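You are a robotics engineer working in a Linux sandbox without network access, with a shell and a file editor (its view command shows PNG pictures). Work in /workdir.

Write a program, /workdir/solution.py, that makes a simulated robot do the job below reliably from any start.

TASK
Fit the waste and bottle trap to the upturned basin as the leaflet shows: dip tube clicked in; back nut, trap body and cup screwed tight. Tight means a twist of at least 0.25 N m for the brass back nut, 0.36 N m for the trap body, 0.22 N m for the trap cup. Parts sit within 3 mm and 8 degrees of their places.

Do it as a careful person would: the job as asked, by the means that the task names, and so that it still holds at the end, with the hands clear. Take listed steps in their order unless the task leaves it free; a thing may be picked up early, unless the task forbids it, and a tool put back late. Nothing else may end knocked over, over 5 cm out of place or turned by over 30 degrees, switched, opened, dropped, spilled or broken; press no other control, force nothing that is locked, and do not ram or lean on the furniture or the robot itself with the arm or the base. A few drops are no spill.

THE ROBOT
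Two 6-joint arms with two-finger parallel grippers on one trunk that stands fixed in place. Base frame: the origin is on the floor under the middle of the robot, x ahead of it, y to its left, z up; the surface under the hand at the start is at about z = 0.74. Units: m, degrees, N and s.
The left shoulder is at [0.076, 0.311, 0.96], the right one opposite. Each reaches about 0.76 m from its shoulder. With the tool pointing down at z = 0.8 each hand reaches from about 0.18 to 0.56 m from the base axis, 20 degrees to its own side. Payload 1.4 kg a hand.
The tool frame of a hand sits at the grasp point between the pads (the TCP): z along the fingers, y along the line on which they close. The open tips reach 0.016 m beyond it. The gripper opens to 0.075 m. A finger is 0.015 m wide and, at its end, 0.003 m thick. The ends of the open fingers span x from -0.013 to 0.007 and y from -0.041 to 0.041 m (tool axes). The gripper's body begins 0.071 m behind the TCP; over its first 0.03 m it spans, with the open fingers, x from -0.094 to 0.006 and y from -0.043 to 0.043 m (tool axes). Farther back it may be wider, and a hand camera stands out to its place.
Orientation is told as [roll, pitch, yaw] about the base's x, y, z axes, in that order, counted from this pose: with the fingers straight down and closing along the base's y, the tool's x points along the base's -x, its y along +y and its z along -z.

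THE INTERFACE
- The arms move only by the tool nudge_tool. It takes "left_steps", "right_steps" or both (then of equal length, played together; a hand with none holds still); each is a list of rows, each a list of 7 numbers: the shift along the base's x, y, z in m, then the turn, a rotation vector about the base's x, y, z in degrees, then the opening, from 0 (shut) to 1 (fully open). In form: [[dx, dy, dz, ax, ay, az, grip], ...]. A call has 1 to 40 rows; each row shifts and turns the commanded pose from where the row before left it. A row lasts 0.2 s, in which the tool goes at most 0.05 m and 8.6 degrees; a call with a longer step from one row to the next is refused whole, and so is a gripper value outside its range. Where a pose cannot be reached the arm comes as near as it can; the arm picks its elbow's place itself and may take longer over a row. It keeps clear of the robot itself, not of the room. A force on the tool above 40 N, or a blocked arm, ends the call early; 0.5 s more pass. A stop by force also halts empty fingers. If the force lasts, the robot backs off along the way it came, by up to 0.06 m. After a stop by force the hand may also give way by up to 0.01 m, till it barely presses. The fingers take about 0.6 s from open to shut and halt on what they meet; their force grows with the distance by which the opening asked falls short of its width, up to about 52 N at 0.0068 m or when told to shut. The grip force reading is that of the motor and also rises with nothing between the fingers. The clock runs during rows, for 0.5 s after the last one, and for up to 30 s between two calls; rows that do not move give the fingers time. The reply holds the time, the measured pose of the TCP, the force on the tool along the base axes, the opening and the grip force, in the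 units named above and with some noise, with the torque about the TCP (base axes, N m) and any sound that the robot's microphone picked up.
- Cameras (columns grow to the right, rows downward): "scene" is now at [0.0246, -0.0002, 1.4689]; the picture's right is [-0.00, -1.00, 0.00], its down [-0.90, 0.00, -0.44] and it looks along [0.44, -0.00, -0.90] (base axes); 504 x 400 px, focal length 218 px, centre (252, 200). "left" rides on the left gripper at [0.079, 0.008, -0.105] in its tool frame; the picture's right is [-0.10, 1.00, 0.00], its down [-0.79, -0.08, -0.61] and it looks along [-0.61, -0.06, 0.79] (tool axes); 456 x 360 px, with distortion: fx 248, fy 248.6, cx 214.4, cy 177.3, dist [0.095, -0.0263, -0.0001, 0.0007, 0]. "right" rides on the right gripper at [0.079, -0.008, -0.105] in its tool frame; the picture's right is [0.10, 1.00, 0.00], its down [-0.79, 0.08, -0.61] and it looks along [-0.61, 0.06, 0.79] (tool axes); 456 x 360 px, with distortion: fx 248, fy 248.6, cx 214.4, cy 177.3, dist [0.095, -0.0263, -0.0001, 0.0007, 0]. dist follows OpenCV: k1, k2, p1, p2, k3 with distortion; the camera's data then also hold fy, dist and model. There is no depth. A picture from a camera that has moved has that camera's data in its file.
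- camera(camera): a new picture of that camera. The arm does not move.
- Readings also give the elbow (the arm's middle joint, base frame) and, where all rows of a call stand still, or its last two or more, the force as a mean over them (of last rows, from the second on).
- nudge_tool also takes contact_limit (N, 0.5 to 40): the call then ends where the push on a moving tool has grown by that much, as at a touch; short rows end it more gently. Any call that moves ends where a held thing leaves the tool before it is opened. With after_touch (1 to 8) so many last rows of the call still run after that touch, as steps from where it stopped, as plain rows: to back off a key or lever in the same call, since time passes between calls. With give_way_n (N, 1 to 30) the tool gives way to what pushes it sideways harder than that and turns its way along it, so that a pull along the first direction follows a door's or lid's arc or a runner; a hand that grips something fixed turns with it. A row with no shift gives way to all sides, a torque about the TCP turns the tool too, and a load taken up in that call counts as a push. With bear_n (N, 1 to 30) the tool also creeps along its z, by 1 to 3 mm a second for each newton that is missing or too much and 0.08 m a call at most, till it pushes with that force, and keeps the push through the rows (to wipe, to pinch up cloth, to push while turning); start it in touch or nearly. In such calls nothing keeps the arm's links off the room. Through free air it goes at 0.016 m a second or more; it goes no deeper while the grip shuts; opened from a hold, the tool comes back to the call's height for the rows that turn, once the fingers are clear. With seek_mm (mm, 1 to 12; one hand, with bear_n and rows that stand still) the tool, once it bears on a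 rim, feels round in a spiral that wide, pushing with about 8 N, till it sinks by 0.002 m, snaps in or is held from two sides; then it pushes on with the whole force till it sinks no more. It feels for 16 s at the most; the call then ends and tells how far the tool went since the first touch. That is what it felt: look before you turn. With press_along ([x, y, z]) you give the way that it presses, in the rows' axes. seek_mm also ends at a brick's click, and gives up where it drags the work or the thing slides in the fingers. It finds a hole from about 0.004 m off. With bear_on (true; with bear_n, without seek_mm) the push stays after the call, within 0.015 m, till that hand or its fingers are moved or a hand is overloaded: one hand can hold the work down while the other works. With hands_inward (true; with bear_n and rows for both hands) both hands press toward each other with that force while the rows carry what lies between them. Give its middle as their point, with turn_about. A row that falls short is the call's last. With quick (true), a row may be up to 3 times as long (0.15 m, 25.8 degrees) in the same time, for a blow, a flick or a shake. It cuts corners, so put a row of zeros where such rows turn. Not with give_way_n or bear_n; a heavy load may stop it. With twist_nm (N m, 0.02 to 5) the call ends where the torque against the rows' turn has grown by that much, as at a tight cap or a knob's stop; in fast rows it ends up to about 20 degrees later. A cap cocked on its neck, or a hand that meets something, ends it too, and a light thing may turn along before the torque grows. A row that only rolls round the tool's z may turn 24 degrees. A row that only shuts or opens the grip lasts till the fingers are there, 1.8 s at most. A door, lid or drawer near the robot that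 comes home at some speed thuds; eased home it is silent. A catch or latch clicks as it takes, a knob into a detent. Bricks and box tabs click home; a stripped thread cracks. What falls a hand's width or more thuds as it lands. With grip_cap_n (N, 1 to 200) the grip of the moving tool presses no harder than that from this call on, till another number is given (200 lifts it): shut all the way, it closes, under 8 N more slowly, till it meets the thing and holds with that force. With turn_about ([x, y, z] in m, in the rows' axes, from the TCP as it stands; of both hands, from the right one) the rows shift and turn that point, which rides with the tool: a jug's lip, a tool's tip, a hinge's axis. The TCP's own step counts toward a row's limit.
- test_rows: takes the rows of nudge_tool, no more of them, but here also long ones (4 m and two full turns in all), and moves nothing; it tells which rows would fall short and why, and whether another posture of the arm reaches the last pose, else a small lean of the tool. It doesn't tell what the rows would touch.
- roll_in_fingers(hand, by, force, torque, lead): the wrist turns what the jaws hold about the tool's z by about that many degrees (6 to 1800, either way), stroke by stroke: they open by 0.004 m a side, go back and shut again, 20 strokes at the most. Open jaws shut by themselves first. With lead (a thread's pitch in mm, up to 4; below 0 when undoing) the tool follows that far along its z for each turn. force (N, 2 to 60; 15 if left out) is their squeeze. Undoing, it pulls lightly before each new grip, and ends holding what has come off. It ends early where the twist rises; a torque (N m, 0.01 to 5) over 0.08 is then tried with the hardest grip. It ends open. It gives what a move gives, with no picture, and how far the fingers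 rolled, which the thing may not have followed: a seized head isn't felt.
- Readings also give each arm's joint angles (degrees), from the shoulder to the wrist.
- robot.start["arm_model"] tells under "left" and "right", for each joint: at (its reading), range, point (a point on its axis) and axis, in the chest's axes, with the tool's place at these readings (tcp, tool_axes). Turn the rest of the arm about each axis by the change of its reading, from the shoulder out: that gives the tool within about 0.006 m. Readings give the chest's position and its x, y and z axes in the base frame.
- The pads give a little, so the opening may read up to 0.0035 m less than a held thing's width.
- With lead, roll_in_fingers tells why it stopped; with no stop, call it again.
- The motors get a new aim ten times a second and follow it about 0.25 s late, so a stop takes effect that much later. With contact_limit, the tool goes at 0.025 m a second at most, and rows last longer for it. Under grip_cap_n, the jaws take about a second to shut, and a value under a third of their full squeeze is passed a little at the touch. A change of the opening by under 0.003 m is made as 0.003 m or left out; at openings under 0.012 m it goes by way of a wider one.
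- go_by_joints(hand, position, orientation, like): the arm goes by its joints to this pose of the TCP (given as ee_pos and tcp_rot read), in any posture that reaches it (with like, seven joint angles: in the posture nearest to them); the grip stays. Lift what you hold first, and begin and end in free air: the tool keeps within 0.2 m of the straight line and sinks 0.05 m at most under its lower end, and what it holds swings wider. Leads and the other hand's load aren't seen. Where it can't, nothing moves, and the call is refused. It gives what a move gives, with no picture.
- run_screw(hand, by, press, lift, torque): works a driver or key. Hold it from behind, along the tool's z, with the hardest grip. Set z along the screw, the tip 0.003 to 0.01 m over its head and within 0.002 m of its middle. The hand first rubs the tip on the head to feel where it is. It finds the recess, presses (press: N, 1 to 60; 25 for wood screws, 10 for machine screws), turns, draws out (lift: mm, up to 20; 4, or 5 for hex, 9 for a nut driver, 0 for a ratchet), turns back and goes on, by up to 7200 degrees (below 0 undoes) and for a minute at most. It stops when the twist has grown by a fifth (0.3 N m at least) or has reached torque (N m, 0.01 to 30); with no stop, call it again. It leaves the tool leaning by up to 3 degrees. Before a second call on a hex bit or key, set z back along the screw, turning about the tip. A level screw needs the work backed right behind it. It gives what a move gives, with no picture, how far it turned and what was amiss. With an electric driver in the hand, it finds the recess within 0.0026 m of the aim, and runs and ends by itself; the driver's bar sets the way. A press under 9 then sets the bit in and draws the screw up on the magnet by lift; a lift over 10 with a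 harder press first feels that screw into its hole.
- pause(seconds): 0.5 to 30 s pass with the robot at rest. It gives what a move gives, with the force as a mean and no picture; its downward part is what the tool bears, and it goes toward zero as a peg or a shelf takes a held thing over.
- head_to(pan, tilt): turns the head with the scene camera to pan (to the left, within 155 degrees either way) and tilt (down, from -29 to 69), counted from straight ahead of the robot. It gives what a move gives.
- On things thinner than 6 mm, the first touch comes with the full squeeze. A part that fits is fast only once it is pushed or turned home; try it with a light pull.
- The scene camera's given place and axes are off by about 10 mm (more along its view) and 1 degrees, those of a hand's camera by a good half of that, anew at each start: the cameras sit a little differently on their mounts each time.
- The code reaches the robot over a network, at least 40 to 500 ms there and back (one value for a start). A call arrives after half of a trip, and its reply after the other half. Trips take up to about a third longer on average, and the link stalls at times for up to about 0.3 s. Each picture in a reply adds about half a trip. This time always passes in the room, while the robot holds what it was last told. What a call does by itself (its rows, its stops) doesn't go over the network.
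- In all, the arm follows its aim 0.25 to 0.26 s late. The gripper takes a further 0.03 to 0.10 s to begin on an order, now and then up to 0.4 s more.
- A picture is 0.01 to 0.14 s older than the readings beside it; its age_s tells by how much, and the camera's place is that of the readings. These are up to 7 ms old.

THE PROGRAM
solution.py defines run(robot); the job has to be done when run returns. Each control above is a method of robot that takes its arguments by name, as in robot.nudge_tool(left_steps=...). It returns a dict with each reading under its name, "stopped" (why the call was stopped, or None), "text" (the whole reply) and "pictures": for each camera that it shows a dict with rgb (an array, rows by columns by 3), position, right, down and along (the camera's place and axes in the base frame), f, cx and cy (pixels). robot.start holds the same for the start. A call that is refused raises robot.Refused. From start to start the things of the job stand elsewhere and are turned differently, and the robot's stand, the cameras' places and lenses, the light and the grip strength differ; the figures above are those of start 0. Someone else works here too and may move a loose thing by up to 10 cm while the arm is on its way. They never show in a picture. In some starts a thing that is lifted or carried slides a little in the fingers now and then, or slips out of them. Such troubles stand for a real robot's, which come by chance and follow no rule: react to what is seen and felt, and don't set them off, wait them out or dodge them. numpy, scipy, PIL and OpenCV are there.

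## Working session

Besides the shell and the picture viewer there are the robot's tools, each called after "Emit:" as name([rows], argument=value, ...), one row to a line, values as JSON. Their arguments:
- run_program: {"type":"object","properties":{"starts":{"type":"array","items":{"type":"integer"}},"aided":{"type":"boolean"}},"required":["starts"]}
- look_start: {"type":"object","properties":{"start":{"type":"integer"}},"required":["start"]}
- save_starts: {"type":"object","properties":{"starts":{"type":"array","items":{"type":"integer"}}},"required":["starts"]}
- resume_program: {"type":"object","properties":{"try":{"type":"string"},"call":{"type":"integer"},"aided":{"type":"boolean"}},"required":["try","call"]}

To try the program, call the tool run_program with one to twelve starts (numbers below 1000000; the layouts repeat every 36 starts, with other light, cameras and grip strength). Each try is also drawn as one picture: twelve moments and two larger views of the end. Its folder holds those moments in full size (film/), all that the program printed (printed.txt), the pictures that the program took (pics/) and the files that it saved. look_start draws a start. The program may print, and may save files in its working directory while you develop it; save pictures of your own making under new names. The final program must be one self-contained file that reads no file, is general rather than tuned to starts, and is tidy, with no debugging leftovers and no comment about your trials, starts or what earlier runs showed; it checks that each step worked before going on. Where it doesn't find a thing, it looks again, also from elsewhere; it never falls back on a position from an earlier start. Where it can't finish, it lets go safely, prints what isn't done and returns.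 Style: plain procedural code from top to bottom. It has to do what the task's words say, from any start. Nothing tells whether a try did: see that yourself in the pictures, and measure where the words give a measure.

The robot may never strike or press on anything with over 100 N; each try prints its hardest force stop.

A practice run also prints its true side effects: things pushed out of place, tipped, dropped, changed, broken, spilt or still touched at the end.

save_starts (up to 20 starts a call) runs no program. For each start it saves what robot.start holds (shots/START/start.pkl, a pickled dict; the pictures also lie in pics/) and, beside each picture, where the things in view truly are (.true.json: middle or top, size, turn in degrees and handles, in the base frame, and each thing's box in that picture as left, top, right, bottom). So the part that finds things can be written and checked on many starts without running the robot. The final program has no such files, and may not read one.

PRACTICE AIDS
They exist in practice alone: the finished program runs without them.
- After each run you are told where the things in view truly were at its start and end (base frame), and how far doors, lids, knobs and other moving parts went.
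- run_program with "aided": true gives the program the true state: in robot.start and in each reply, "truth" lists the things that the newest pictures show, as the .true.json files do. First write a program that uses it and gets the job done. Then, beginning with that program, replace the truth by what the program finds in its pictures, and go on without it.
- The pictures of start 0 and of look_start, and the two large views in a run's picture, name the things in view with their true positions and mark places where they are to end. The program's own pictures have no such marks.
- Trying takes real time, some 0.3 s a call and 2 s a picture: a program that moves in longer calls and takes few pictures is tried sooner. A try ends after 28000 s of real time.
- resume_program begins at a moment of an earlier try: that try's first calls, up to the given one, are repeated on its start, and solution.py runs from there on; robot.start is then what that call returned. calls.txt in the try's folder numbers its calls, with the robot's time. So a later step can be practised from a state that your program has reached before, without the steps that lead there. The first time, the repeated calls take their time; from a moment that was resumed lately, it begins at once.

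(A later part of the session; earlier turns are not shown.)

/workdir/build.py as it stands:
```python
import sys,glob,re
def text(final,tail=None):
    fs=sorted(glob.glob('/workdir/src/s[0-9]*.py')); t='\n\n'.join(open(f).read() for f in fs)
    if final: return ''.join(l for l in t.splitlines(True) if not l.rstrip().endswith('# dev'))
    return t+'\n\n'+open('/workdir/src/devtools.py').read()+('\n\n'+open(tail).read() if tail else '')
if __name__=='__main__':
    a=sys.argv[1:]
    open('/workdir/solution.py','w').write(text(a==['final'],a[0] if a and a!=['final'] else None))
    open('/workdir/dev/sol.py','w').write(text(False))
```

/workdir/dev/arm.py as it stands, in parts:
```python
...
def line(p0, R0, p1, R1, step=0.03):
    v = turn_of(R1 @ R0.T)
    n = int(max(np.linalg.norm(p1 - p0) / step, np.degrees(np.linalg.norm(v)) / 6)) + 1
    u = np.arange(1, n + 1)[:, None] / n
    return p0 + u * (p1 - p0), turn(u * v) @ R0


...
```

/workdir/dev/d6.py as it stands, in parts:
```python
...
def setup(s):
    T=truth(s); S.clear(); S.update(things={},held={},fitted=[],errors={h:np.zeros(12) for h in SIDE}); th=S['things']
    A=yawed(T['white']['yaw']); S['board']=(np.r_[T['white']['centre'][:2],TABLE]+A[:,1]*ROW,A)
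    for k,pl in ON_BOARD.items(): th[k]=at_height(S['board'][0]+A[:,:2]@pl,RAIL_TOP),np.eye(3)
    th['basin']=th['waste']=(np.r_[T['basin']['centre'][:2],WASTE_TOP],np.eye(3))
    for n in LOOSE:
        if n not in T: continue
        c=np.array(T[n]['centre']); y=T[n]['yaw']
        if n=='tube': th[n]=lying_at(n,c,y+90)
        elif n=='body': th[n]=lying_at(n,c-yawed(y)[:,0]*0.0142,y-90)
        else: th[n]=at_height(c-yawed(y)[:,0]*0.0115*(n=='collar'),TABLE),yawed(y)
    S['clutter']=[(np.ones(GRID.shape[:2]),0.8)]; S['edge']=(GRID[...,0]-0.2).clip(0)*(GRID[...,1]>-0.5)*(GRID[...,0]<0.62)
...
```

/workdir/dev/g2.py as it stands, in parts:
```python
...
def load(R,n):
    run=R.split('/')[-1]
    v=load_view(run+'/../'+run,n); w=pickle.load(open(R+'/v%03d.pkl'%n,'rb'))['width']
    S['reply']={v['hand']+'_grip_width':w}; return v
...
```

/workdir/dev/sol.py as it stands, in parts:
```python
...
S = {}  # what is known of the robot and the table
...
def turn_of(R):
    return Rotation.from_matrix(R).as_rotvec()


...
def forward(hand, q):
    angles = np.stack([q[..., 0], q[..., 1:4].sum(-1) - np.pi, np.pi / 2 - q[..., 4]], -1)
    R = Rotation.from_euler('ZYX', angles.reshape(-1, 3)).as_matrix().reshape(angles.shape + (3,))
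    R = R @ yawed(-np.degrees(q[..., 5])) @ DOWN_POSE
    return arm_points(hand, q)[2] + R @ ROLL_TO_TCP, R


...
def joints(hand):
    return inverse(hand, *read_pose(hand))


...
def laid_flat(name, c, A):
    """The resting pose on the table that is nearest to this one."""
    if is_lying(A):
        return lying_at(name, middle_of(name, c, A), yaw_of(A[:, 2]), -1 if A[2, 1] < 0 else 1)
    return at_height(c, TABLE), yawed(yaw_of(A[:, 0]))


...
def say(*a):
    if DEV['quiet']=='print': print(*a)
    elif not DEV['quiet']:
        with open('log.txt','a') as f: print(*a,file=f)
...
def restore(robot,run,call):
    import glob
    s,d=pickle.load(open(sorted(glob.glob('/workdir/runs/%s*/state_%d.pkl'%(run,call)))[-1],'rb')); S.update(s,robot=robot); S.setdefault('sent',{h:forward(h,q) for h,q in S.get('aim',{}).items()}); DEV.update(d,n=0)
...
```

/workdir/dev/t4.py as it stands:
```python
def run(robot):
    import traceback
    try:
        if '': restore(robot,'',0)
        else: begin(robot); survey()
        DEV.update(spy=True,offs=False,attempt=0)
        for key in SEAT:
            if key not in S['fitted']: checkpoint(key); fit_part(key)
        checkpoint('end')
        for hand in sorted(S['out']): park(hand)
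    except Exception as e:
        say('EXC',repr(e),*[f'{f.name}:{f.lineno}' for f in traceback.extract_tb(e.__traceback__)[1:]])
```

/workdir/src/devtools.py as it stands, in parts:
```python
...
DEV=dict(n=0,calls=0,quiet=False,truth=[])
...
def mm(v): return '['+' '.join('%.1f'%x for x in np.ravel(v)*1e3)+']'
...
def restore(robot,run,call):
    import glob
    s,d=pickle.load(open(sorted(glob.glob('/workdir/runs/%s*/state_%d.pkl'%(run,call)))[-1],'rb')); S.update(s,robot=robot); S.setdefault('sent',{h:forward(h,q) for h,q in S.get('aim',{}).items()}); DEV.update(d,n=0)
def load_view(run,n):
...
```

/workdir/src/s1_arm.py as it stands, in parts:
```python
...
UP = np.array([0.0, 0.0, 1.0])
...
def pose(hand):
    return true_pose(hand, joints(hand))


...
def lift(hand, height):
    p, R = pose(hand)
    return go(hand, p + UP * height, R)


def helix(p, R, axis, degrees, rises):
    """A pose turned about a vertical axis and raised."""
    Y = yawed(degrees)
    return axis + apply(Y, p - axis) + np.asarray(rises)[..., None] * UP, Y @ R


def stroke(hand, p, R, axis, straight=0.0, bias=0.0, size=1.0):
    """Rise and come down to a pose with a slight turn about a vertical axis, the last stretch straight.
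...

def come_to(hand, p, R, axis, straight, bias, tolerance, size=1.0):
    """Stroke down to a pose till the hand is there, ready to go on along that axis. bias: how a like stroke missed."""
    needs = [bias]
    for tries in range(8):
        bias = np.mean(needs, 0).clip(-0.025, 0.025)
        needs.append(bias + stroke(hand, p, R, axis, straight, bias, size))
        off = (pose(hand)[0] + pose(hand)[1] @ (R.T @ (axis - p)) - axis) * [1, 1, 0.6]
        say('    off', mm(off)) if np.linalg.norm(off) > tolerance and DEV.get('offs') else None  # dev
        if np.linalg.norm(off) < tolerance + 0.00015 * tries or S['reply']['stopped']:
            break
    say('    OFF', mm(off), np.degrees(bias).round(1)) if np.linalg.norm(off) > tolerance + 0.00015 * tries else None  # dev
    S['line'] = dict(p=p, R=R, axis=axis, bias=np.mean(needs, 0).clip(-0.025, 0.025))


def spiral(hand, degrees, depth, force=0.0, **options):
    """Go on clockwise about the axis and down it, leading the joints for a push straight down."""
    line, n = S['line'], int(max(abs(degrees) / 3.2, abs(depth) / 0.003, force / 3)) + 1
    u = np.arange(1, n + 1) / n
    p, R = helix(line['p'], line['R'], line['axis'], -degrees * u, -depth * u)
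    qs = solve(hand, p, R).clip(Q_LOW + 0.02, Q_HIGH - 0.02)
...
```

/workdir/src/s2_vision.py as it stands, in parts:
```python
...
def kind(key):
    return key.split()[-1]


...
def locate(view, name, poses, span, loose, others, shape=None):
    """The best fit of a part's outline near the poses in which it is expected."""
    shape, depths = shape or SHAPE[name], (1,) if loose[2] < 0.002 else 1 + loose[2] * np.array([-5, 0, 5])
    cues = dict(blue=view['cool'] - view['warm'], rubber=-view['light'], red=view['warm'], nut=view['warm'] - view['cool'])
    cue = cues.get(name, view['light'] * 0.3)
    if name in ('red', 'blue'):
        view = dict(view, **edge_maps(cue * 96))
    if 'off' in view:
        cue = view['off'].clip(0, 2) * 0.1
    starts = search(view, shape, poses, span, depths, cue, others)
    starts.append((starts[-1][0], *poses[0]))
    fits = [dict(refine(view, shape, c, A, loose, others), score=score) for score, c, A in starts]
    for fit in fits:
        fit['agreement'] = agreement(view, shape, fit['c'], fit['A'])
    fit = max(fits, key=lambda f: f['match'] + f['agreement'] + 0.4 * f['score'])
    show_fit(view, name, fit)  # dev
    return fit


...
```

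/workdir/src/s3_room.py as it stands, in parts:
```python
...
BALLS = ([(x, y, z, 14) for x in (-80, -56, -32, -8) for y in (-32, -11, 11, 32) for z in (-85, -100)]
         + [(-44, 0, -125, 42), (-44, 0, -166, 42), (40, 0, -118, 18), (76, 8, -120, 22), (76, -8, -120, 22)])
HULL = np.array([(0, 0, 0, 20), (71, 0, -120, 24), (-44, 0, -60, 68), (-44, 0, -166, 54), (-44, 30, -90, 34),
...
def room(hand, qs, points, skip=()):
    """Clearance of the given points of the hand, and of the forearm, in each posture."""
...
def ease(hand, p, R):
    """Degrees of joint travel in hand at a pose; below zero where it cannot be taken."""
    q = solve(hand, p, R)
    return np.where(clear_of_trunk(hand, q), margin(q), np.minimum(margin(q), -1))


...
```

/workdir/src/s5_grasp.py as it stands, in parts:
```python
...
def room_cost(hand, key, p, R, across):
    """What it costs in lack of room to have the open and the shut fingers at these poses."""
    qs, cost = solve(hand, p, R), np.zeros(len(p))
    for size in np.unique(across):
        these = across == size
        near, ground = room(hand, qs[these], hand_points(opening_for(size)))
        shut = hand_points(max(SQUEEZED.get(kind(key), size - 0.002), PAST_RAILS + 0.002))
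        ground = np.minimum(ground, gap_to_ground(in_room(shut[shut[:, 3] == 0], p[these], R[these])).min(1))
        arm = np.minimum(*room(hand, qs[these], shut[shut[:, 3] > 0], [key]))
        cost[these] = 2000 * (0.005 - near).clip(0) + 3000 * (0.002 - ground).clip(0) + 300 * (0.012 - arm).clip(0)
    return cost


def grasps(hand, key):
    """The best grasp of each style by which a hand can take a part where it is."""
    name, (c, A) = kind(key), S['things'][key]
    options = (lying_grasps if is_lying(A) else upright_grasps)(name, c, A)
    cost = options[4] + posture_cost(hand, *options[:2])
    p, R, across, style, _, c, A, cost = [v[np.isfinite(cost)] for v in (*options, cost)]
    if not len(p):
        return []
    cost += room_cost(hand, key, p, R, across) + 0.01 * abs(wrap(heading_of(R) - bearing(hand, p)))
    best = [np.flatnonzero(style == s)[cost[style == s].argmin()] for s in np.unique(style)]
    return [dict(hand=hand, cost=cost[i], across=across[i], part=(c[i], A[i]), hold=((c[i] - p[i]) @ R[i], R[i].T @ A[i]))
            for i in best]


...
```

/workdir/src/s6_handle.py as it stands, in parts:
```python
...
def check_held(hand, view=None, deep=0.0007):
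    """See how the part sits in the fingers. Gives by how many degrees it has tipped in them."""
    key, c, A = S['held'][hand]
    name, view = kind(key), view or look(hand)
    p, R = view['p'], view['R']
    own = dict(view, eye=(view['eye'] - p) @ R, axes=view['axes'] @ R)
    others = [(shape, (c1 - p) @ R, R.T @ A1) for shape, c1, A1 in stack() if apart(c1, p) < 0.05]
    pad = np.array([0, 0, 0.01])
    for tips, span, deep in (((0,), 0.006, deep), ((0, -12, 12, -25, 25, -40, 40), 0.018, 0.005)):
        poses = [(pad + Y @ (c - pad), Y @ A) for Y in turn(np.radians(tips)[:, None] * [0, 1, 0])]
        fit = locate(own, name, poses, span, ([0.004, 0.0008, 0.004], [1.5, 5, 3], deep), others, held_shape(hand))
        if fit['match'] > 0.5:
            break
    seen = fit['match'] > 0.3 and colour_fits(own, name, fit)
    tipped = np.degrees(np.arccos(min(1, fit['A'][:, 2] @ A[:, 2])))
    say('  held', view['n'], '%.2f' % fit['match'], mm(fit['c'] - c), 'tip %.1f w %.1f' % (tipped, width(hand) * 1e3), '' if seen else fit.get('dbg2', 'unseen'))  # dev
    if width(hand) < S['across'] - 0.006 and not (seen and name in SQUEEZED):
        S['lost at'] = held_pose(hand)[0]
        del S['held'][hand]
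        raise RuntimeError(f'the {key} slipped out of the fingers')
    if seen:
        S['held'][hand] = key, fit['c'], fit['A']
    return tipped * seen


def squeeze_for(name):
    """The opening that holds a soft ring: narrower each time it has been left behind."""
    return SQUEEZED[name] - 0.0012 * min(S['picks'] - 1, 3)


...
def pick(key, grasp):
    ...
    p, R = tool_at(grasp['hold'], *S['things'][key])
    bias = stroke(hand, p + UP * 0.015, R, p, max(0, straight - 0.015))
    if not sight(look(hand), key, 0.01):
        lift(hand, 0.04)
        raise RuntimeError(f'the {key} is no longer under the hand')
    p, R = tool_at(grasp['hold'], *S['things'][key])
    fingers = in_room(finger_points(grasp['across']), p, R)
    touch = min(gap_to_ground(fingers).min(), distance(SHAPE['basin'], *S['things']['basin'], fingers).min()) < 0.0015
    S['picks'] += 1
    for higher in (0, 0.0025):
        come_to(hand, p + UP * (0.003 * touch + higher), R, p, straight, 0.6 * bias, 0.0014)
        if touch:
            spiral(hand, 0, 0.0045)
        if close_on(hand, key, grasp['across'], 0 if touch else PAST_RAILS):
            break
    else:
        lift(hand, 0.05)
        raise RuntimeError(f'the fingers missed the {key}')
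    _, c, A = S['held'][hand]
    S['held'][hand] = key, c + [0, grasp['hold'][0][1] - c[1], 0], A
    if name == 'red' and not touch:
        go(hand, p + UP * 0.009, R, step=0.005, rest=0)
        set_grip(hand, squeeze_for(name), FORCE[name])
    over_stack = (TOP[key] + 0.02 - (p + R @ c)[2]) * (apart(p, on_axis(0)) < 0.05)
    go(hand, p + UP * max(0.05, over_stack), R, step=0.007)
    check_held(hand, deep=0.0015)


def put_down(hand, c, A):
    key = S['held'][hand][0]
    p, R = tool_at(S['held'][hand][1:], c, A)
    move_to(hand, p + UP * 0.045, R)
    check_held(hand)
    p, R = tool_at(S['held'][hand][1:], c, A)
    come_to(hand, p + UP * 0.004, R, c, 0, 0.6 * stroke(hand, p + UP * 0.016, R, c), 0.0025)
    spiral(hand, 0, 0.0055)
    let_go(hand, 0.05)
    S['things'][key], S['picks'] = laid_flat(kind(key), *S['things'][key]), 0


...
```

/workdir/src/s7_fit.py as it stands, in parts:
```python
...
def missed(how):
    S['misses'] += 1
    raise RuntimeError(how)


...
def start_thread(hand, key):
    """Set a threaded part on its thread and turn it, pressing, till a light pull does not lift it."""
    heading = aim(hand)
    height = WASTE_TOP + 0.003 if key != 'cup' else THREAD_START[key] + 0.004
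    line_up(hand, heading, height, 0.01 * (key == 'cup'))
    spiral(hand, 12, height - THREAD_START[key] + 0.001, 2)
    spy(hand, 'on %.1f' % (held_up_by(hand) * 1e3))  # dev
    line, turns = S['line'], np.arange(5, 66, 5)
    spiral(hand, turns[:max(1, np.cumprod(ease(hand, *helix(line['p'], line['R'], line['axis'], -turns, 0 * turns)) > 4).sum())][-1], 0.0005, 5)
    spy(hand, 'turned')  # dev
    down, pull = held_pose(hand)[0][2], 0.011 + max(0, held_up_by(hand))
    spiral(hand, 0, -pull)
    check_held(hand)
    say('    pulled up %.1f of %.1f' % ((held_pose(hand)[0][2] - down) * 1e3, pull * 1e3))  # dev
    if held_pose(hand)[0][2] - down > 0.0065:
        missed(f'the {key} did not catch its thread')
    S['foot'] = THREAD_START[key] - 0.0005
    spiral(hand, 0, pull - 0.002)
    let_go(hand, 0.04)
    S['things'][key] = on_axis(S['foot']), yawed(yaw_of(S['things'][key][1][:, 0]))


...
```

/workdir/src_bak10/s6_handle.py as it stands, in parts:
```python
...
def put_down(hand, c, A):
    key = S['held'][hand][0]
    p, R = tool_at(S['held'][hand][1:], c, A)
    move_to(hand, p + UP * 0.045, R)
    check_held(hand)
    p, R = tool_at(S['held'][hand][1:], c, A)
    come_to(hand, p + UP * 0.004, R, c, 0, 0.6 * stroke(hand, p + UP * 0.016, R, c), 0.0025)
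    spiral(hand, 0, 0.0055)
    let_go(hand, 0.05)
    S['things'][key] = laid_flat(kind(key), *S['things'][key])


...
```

Emit:
resume_program(try="069_start3", call=416, aided=true)

```text
start 3: the program ran to its end; ended at 1160 s after 13 calls; force stops 0; side effects: trap basin is still touched; picture: runs/070_start3/film.png
truly, at the start (base frame, m): upturned steel basin middle [0.44, -0.029, 0.806], turned -102.0 degrees; thick rubber washer middle [0.389, 0.359, 0.757], turned -64.0 degrees; grey overflow collar middle [0.508, -0.369, 0.75], turned -42.0 degrees; thick rubber washer middle [0.468, 0.197, 0.757], turned -64.0 degrees; white plastic washer middle [0.428, 0.278, 0.755], turned -64.0 degrees; small red washer middle [0.533, 0.274, 0.755], turned -64.0 degrees; blue sealing ring middle [0.489, 0.364, 0.756], turned -64.0 degrees; brass back nut middle [0.521, -0.499, 0.745], turned -131.0 degrees; trap body middle [0.328, -0.253, 0.766], turned -166.0 degrees; grey dip tube middle [0.419, -0.498, 0.756], turned -102.0 degrees; trap cup middle [0.728, -0.346, 0.764], turned -81.0 degrees; washer board middle [0.47, 0.298, 0.747], turned -64.0 degrees; thread tape spool middle [0.4, 0.77, 0.748], turned -90.0 degrees; blue taped plastic pipe middle [0.418, -0.615, 0.792], turned -90.0 degrees
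truly, at the end (base frame, m): upturned steel basin middle [0.439, -0.03, 0.806], turned -103.0 degrees; thick rubber washer middle [0.44, -0.03, 0.839], turned -75.0 degrees; grey overflow collar middle [0.45, -0.031, 0.826], turned -4.0 degrees; thick rubber washer middle [0.439, -0.03, 0.813], turned -71.0 degrees; white plastic washer middle [0.439, -0.03, 0.843], turned -88.0 degrees; small red washer middle [0.439, -0.03, 0.87], turned -116.0 degrees; blue sealing ring middle [0.489, 0.363, 0.756], turned -64.0 degrees; brass back nut middle [0.439, -0.03, 0.85], turned -50.0 degrees; trap body middle [0.328, -0.253, 0.766], turned -166.0 degrees; trap cup middle [0.728, -0.346, 0.764], turned -81.0 degrees; blue taped plastic pipe middle [0.418, -0.615, 0.792], turned -90.0 degrees; long copper pipe middle [0.482, -0.615, 0.804], turned -90.0 degrees
```

```bash
cd /workdir; cut -c1-170 runs/070*/log.txt; python3 dev/show.py 070 2 1.4 0 2r 3r
```

```text
 plan body right cost 2/1 tilt -30 hd 101 -> [440.0 -320.0] up
  seen 1 body 0.70 1.00 raw z 765.8 lean 89.0 [340.3 -278.2 765.8] {off -10 6 0 y-166/104}
R [[0.21, -0.97, 0.12], [-0.84, -0.25, -0.48], [0.5, -0.0, -0.87]] [322.4 -206.1 778.3]
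0.025 [-0.7 -0.2 25.6] [-0.6, 1.0, 2.7] [-0.06, 0.12, 0.0] [ 43.  32. 120.  42. 119. -59.]
0.02 [-0.5 -0.2 23.4] [-2.0, -0.1, 5.6] [0.55, -0.03, 0.24] [ 43.  32. 120.  42. 119. -59.]
0.015 [-0.1 0.2 22.8] [-3.0, 0.2, 9.8] [1.07, -0.04, 0.41] [ 43.  32. 120.  41. 119. -59.]
0.01 [0.2 0.4 22.2] [-5.2, -0.1, 14.0] [1.44, -0.09, 0.56] [ 43.  32. 120.  41. 119. -59.]
0.005 [0.2 0.5 22.0] [-5.5, -1.8, 16.5] [1.69, -0.19, 0.68] [ 43.  32. 120.  41. 119. -59.]
0 [-0.2 0.9 21.3] [-7.4, -2.0, 19.0] [2.25, -0.36, 1.02] [ 44.  32. 120.  41. 119. -59.]
[11.0] [7.0 -34.6 16.0 0.0]
[42.4] [-6.0 -37.6 16.0 0.0]
```

View /workdir/dev/z.png

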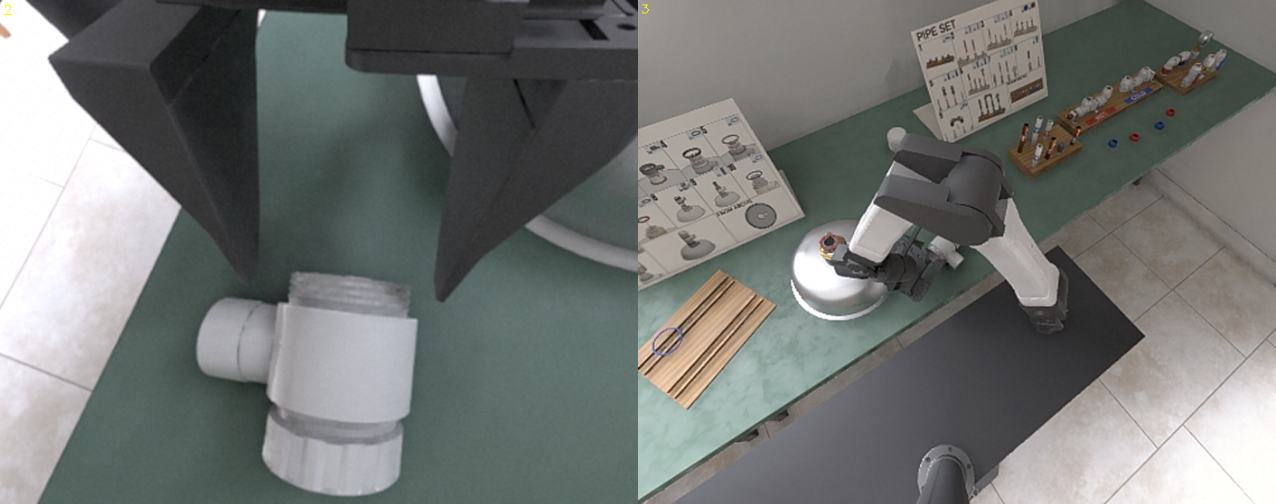

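```bash
cd /workdir; cat > dev/t5.py <<'E'
def run(robot):
    import traceback
    try:
        restore(robot,'069_start5',163); S['reply']=robot.nudge_tool(right_steps=[[0,0,0,0,0,0,0]]*2); hand='right'
        say(S['reply']['text'].split('\n')[-1][:200], S['reply']['right_joint angles'], S['reply']['right_contact_force'])
        q0=joints(hand); say(np.degrees(q0).round(1)); p0,R0=forward(hand,q0)
        def test(dq):
            p,R=forward(hand,q0+np.radians(dq)); r=robot.test_rows(right_steps=[[*(p-p0).round(4).tolist(),*np.degrees(turn_of(R@R0.T)).round(2).tolist(),0]])
            say(dq,r['text'][:170].replace('\n',' '))
        test([0]*6)
        for e in (3,6,9,12,15,-5): test([0,e/2,-e,e/2,0,0])
        for j in range(6):
            for s in (-4,4): test((np.eye(6)[j]*s).tolist())
    except Exception as e:
        say('EXC',repr(e),*[f'{f.name}:{f.lineno}' for f in traceback.extract_tb(e.__traceback__)[1:]])
E
python3 build.py dev/t5.py; python3 - <<'E'
import pickle,glob
d=pickle.load(open(glob.glob('/workdir/shots/0/start.pkl')[0],'rb')); print([j['range'] for j in d['arm_model']['right']['joints']] if 'joints' in d['arm_model']['right'] else str(d['arm_model']['right'])[:600])
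E
```

```text
{'at': [28.07, 10.99, 0.0, 83.1, 85.84, 89.25, 27.14], 'range': [[-148.0, 173.0], [-88.0, 118.0], [0.0, 0.0], [2.0, 175.0], [-88.0, 88.0], [2.0, 178.0], [-118.0, 118.0]], 'point': [[0.06, -0.3, -0.0409], [0.0776, -0.2906, 0.0], [0.0776, -0.2906, 0.0], [0.1221, -0.2669, 0.2592], [0.3415, -0.1499, 0.3015], [0.3764, -0.1313, 0.2276], [0.3414, -0.1494, 0.1922]], 'axis': [[0.0, 0.0, 1.0], [-0.4705, 0.8824, 0.0], [0.0, 0.0, 0.0], [-0.4705, 0.8824, 0.0], [-0.4705, 0.8824, 0.0], [-0.8824, -0.4705, -0.0011], [-0.0052, 0.0121, -0.9999]], 'slides': [False, False, False, False, False, False, False], 'tcp'
```

Emit:
resume_program(try="069_start5", call=188)

```text
start 5: the program ran to its end; ended at 486 s after 20 calls; force stops 0; side effects: trap nut is still touched; picture: runs/071_start5/film.png
truly, at the start (base frame, m): upturned steel basin middle [0.53, 0.04, 0.806], turned -90.0 degrees; thick rubber washer middle [0.436, 0.466, 0.757], turned -82.0 degrees; grey overflow collar middle [0.341, 0.056, 0.75], turned -117.0 degrees; thick rubber washer middle [0.462, 0.288, 0.757], turned -82.0 degrees; white plastic washer middle [0.449, 0.377, 0.755], turned -82.0 degrees; small red washer middle [0.547, 0.34, 0.755], turned -82.0 degrees; blue sealing ring middle [0.533, 0.439, 0.756], turned -82.0 degrees; brass back nut middle [0.576, -0.366, 0.745], turned 90.0 degrees; trap body middle [0.46, -0.196, 0.766], turned -91.0 degrees; grey dip tube middle [0.372, -0.435, 0.756], turned -100.0 degrees; trap cup middle [0.465, -0.287, 0.764], turned 129.0 degrees; washer board middle [0.494, 0.383, 0.747], turned -82.0 degrees
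truly, at the end (base frame, m): upturned steel basin middle [0.529, 0.039, 0.806], turned -90.0 degrees; thick rubber washer middle [0.529, 0.04, 0.839], turned -167.0 degrees; grey overflow collar middle [0.53, 0.028, 0.826], turned -91.0 degrees; thick rubber washer middle [0.53, 0.039, 0.813], turned -59.0 degrees; white plastic washer middle [0.53, 0.039, 0.843], turned 178.0 degrees; small red washer middle [0.547, 0.34, 0.755], turned -82.0 degrees; blue sealing ring middle [0.533, 0.439, 0.756], turned -82.0 degrees; brass back nut middle [0.529, 0.039, 0.859], turned 84.0 degrees; grey dip tube middle [0.372, -0.435, 0.756], turned -100.0 degrees; trap leaflet middle [0.775, 0.309, 0.873], turned -89.0 degrees; washer board middle [0.494, 0.383, 0.747], turned -82.0 degrees
```

```bash
cd /workdir; cut -c1-200 runs/071*/log.txt
```

```text
head pan, tilt: [-0.1, 55.0] [40.7, 63.6, 0.0, 34.7, 57.4, 116.9, 40.4] [-7.6, -7.4, -4.4]
[ 40.7  63.5  34.9  57.2 116.9  40.4]
[0, 0, 0, 0, 0, 0] every row is in reach
[0, 1.5, -3, 1.5, 0, 0] every row is in reach
[0, 3.0, -6, 3.0, 0, 0] every row is in reach
[0, 4.5, -9, 4.5, 0, 0] every row is in reach
[0, 6.0, -12, 6.0, 0, 0] every row is in reach
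[0, 7.5, -15, 7.5, 0, 0] every row is in reach
[0, -2.5, 5, -2.5, 0, 0] every row is in reach
[-4.0, -0.0, -0.0, -0.0, -0.0, -0.0] every row is in reach
[4.0, 0.0, 0.0, 0.0, 0.0, 0.0] every row is in reach
[-0.0, -4.0, -0.0, -0.0, -0.0, -0.0] every row is in reach
[0.0, 4.0, 0.0, 0.0, 0.0, 0.0] every row is in reach
[-0.0, -0.0, -4.0, -0.0, -0.0, -0.0] every row is in reach
[0.0, 0.0, 4.0, 0.0, 0.0, 0.0] every row is in reach
[-0.0, -0.0, -0.0, -4.0, -0.0, -0.0] every row is in reach
[0.0, 0.0, 0.0, 4.0, 0.0, 0.0] every row is in reach
[-0.0, -0.0, -0.0, -0.0, -4.0, -0.0] every row is in reach
[0.0, 0.0, 0.0, 0.0, 4.0, 0.0] every row is in reach
[-0.0, -0.0, -0.0, -0.0, -0.0, -4.0] every row is in reach
[0.0, 0.0, 0.0, 0.0, 0.0, 4.0] every row is in reach
```

```bash
cd /workdir; python3 - <<'E'
import sys; sys.path.insert(0,'dev'); from ed import *
sub('s3_room.py',"""         + [(-44, 0, -125, 42)""","""         + [(-93, y, z, 4) for y in (-42, 0, 42) for z in (-73, -100)]
         + [(-44, 0, -125, 42)""")
sub('s5_grasp.py',"""        arm = np.minimum(*room(hand, qs[these], shut[shut[:, 3] > 0], [key]))
""","""        arm = np.min(np.add(room(hand, qs[these], shut[shut[:, 3] > 0], [key]), [[0], [0.012]]), 0)
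""")
sub('s5_grasp.py',"300 * (0.012 - arm).clip(0)","500 * (0.024 - arm).clip(0)")
sub('s5_grasp.py',"""    best = [np.flatnonzero(style == s)""","""    for failed in S['failed']:
        cost += 6 * (np.einsum('nij,ij->n', R, failed) > 2.9)
    best = [np.flatnonzero(style == s)""")
sub('s6_handle.py',"""    S['picks'] += 1
    for higher in (0, 0.0025):
        come_to(hand, p + UP * (0.003 * touch + higher), R, p, straight, 0.6 * bias, 0.0014)
""","""    S['failed'].append(R)
    for higher in (0, 0.0025):
        if come_to(hand, p + UP * (0.003 * touch + higher), R, p, straight, 0.6 * bias, 0.0014) > 0.004:
            lift(hand, 0.05)
            raise RuntimeError(f'the hand does not get down to the {key}')
""")
sub('s6_handle.py',"""    check_held(hand, deep=0.0015)
""","""    check_held(hand, deep=0.0015)
    S['failed'].pop()
""")
sub('s6_handle.py',"min(S['picks'] - 1, 3)","np.clip(len(S['failed']) - 1, 0, 3)")
sub('s6_handle.py',"S['things'][key], S['picks'] = laid_flat(kind(key), *S['things'][key]), 0","S['things'][key] = laid_flat(kind(key), *S['things'][key])")
sub('s9_run.py',"picks=0","failed=[]")
sub('s6_handle.py',"(((0,), 0.006, deep),","(((0, -3.5, 3.5), 0.006, deep),")
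sub('s2_vision.py',"    starts.append((starts[-1][0], *poses[0]))","    starts += [(starts[-1][0], c, A) for c, A in poses[:3 if len(depths) == 1 else 1]]")
cut('s1_arm.py','come_to','''
def come_to(hand, p, R, axis, straight, bias, tolerance, size=1.0):
    """Stroke down to a pose till the hand is there, ready to go on along that axis. bias: how a like stroke missed.

    Gives how far off the hand has ended.
    """
    needs, blocked = [bias], 0
    for tries in range(8):
        bias = np.mean(needs, 0).clip(-0.025, 0.025)
        needs.append(bias + stroke(hand, p, R, axis, straight, bias, size))
        off = (pose(hand)[0] + pose(hand)[1] @ (R.T @ (axis - p)) - axis) * [1, 1, 0.6]
        say('    off', mm(off)) if np.linalg.norm(off) > tolerance and DEV.get('offs') else None  # dev
        blocked = blocked + 1 if off[2] > 0.004 else 0
        if np.linalg.norm(off) < tolerance + 0.00015 * tries or S['reply']['stopped'] or blocked == 3:
            break
    say('    OFF', mm(off), np.degrees(bias).round(1)) if np.linalg.norm(off) > tolerance + 0.00015 * tries else None  # dev
    S['line'] = dict(p=p, R=R, axis=axis, bias=np.mean(needs, 0).clip(-0.025, 0.025))
    return np.linalg.norm(off)
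''')
sub('s7_fit.py',"""    spiral(hand, turns[:max(1, np.cumprod(ease(hand, *helix(line['p'], line['R'], line['axis'], -turns, 0 * turns)) > 4).sum())][-1], 0.0005, 5)
""","""    free = np.min([ease(hand, *helix(line['p'], line['R'], line['axis'], -turns, rise)) for rise in (0, 0.04)], 0) > 5
    spiral(hand, 5 * max(2, np.cumprod(free).sum()), 0.0005, 5)
""")
sub('devtools.py',"S.setdefault('sent'","S.setdefault('failed',[]); S.setdefault('sent'")
sub('/workdir/dev/d6.py',"fitted=[],","fitted=[],failed=[],")
E
./mk.sh; cd dev; timeout 560 python3 d6.py $(seq 0 35) > d6.out; grep -E "X|[LR][0-9]{2,}@" d6.out | cut -c1-200 | sed -E 's/ (fir|sec|whi|red|blu):[LR][0-9]@[0-9-]+//g' | head -36
```

```text
2 col:R38@56 nut:R0@20 bod:R14@-46^R1@25 tub:R49@46^R4@35 cup:R4@35 2s
3 col:R0@15 nut:R0@15 bod:R3@30^R0@20 tub:R4@40^R2@30 cup:R12@50 3s
4 col:R6@35^R6@35^R6@35 nut:R5@35 red:R15@50 bod:R27@40~R10@40^R9@45 tub:L14@40^R12@50 blu:L11@-30^R11@45 cup:R13@50 5s
5 col:L2@25 nut:R4@35 bod:R6@40^L4@35 tub:R10@40^L8@40 cup:R12@50 3s
7 col:R0@15 nut:R0@15 bod:R28@30~R2@40^R0@20 tub:R3@40^R1@25 cup:R1@25 3s
8 col:R1@25 nut:R1@-15^R0@15 bod:R29@-0~R2@40^R0@20 tub:R2@-40^R1@25 cup:R1@25 3s
9 col:L10@0 nut:R1@25 bod:R3@40^L0@15 tub:R4@40^L1@25 cup:R6@40 3s
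11 col:R0@15 nut:L12@45 bod:R2@-40^R0@20 tub:R4@40^R2@30 cup:R1@25 2s
12 col:R2@25 nut:R1@25 bod:R29@40~R4@40^L1@25 tub:R22@46^L2@30 cup:L4@30 3s
13 col:R28@56 nut:R2@30 bod:L18@46^L0@20 tub:R4@-40^L2@30 cup:R9@45 3s
16 col:R0@20 nut:R1@20 bod:R13@-30^L1@25 tub:R7@40^R6@35 cup:L4@35 3s
17 col:L4@35 nut:R12@50 bod:R16@46^L1@20 tub:R4@-32^L2@30 cup:R4@56^L2@30 3s
18 col:R2@30 nut:R2@30 bod:R28@40~R2@-40^L0@20 tub:R8@32^L2@30 cup:R9@45 3s
19 col:L4@35 nut:R9@45 bod:R5@40^L2@30 tub:R8@-30^L6@40 cup:R17@56 3s
21 col:L1@15 nut:R4@35 bod:R45@52~R2@-30^L0@20 tub:R5@40^L2@30 cup:R12@50 3s
23 col:R22@56 nut:R4@30 bod:L27@-46^L4@35 tub:R11@-40^L9@45 cup:R19@56 3s
24 col:R0@15 nut:R0@15 bod:R31@40~R4@-30^R1@20 tub:R4@40^R2@30 cup:R2@30 3s
27 col:R2@30 nut:R2@30 bod:R29@-0~R4@40^L1@25 tub:R6@40^L4@35 cup:R9@45 3s
28 col:R0@15 nut:R0@15 bod:R28@40~R2@40^R0@20 tub:R4@40^R2@30 cup:R2@30 3s
31 col:R1@25 nut:R6@40 bod:R28@-40~R4@40^R2@30 tub:R3@-40^L1@25 cup:R6@40 3s
33 col:L0@15 nut:R2@25 bod:L15@32^L0@15 tub:R5@-32^L1@25 cup:R6@40 3s
```

```bash
cd /workdir; wc -l src/*.py; cat mk.sh; cat sm.sh; cat lg.sh; ls runs | tail -5
```

```text
    62 src/devtools.py
   299 src/s1_arm.py
   444 src/s2_vision.py
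   152 src/s3_room.py
   350 src/s4_find.py
   210 src/s5_grasp.py
   201 src/s6_handle.py
   379 src/s7_fit.py
   106 src/s9_run.py
  2203 total
#!/bin/bash
# mk.sh RUN CALL  -> dev build resuming from that checkpoint ; mk.sh -> from the start
cd /workdir
cat > dev/t4.py <<EOT
def run(robot):
    import traceback
    try:
        if '$1': restore(robot,'$1',${2:-0})
        else: begin(robot); survey()
        DEV.update(spy=${SPY:-True},offs=${OFFS:-False},attempt=${3:-0})
        for key in SEAT:
            if key not in S['fitted']: checkpoint(key); fit_part(key)
        checkpoint('end')
        for hand in sorted(S['out']): park(hand)
    except Exception as e:
        say('EXC',repr(e),*[f'{f.name}:{f.lineno}' for f in traceback.extract_tb(e.__traceback__)[1:]])
EOT
python3 build.py dev/t4.py
#!/bin/bash
# sm.sh N : one summary per last N runs
for R in $(ls -d /workdir/runs/* | tail -${1:-1}); do echo "$(basename $R): $(grep -E '^==|TROUBLE|^EXC|seated.*False' $R/log.txt | grep -v '== retry' | sed -E 's/== (first |second )?([a-z]+) call ([0-9]+) t.*/\2@\3/; s/ TROUBLE (the )?(.*)/<\2>/; s/ seated.*False.*/<unseated>/' | uniq -c | sed -E 's/^ +1 //; s/^ +([0-9]+) /\1x/' | tr '\n' ' ' | cut -c1-${2:-520})"; done
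#!/bin/bash
# lg.sh [run-prefix] [exclude-regex] [lines] [width]
R=$(ls -d /workdir/runs/${1:-}* | tail -1); grep -Ev "${2:-^zzz}" $R/log.txt | sed 's/| basin \[371. -24.\] -90.0//; s/approached as far as the arm can//; s/the force on the tool changed by as much as was asked.*/touch/; s/np.float64//g' | cut -c1-${4:-150} | head -${3:-50}; tail -1 $R/calls.txt | cut -c1-100; tail -3 $R/printed.txt | cut -c1-200
068_start7
069_start3
069_start5
070_start3
071_start5
```

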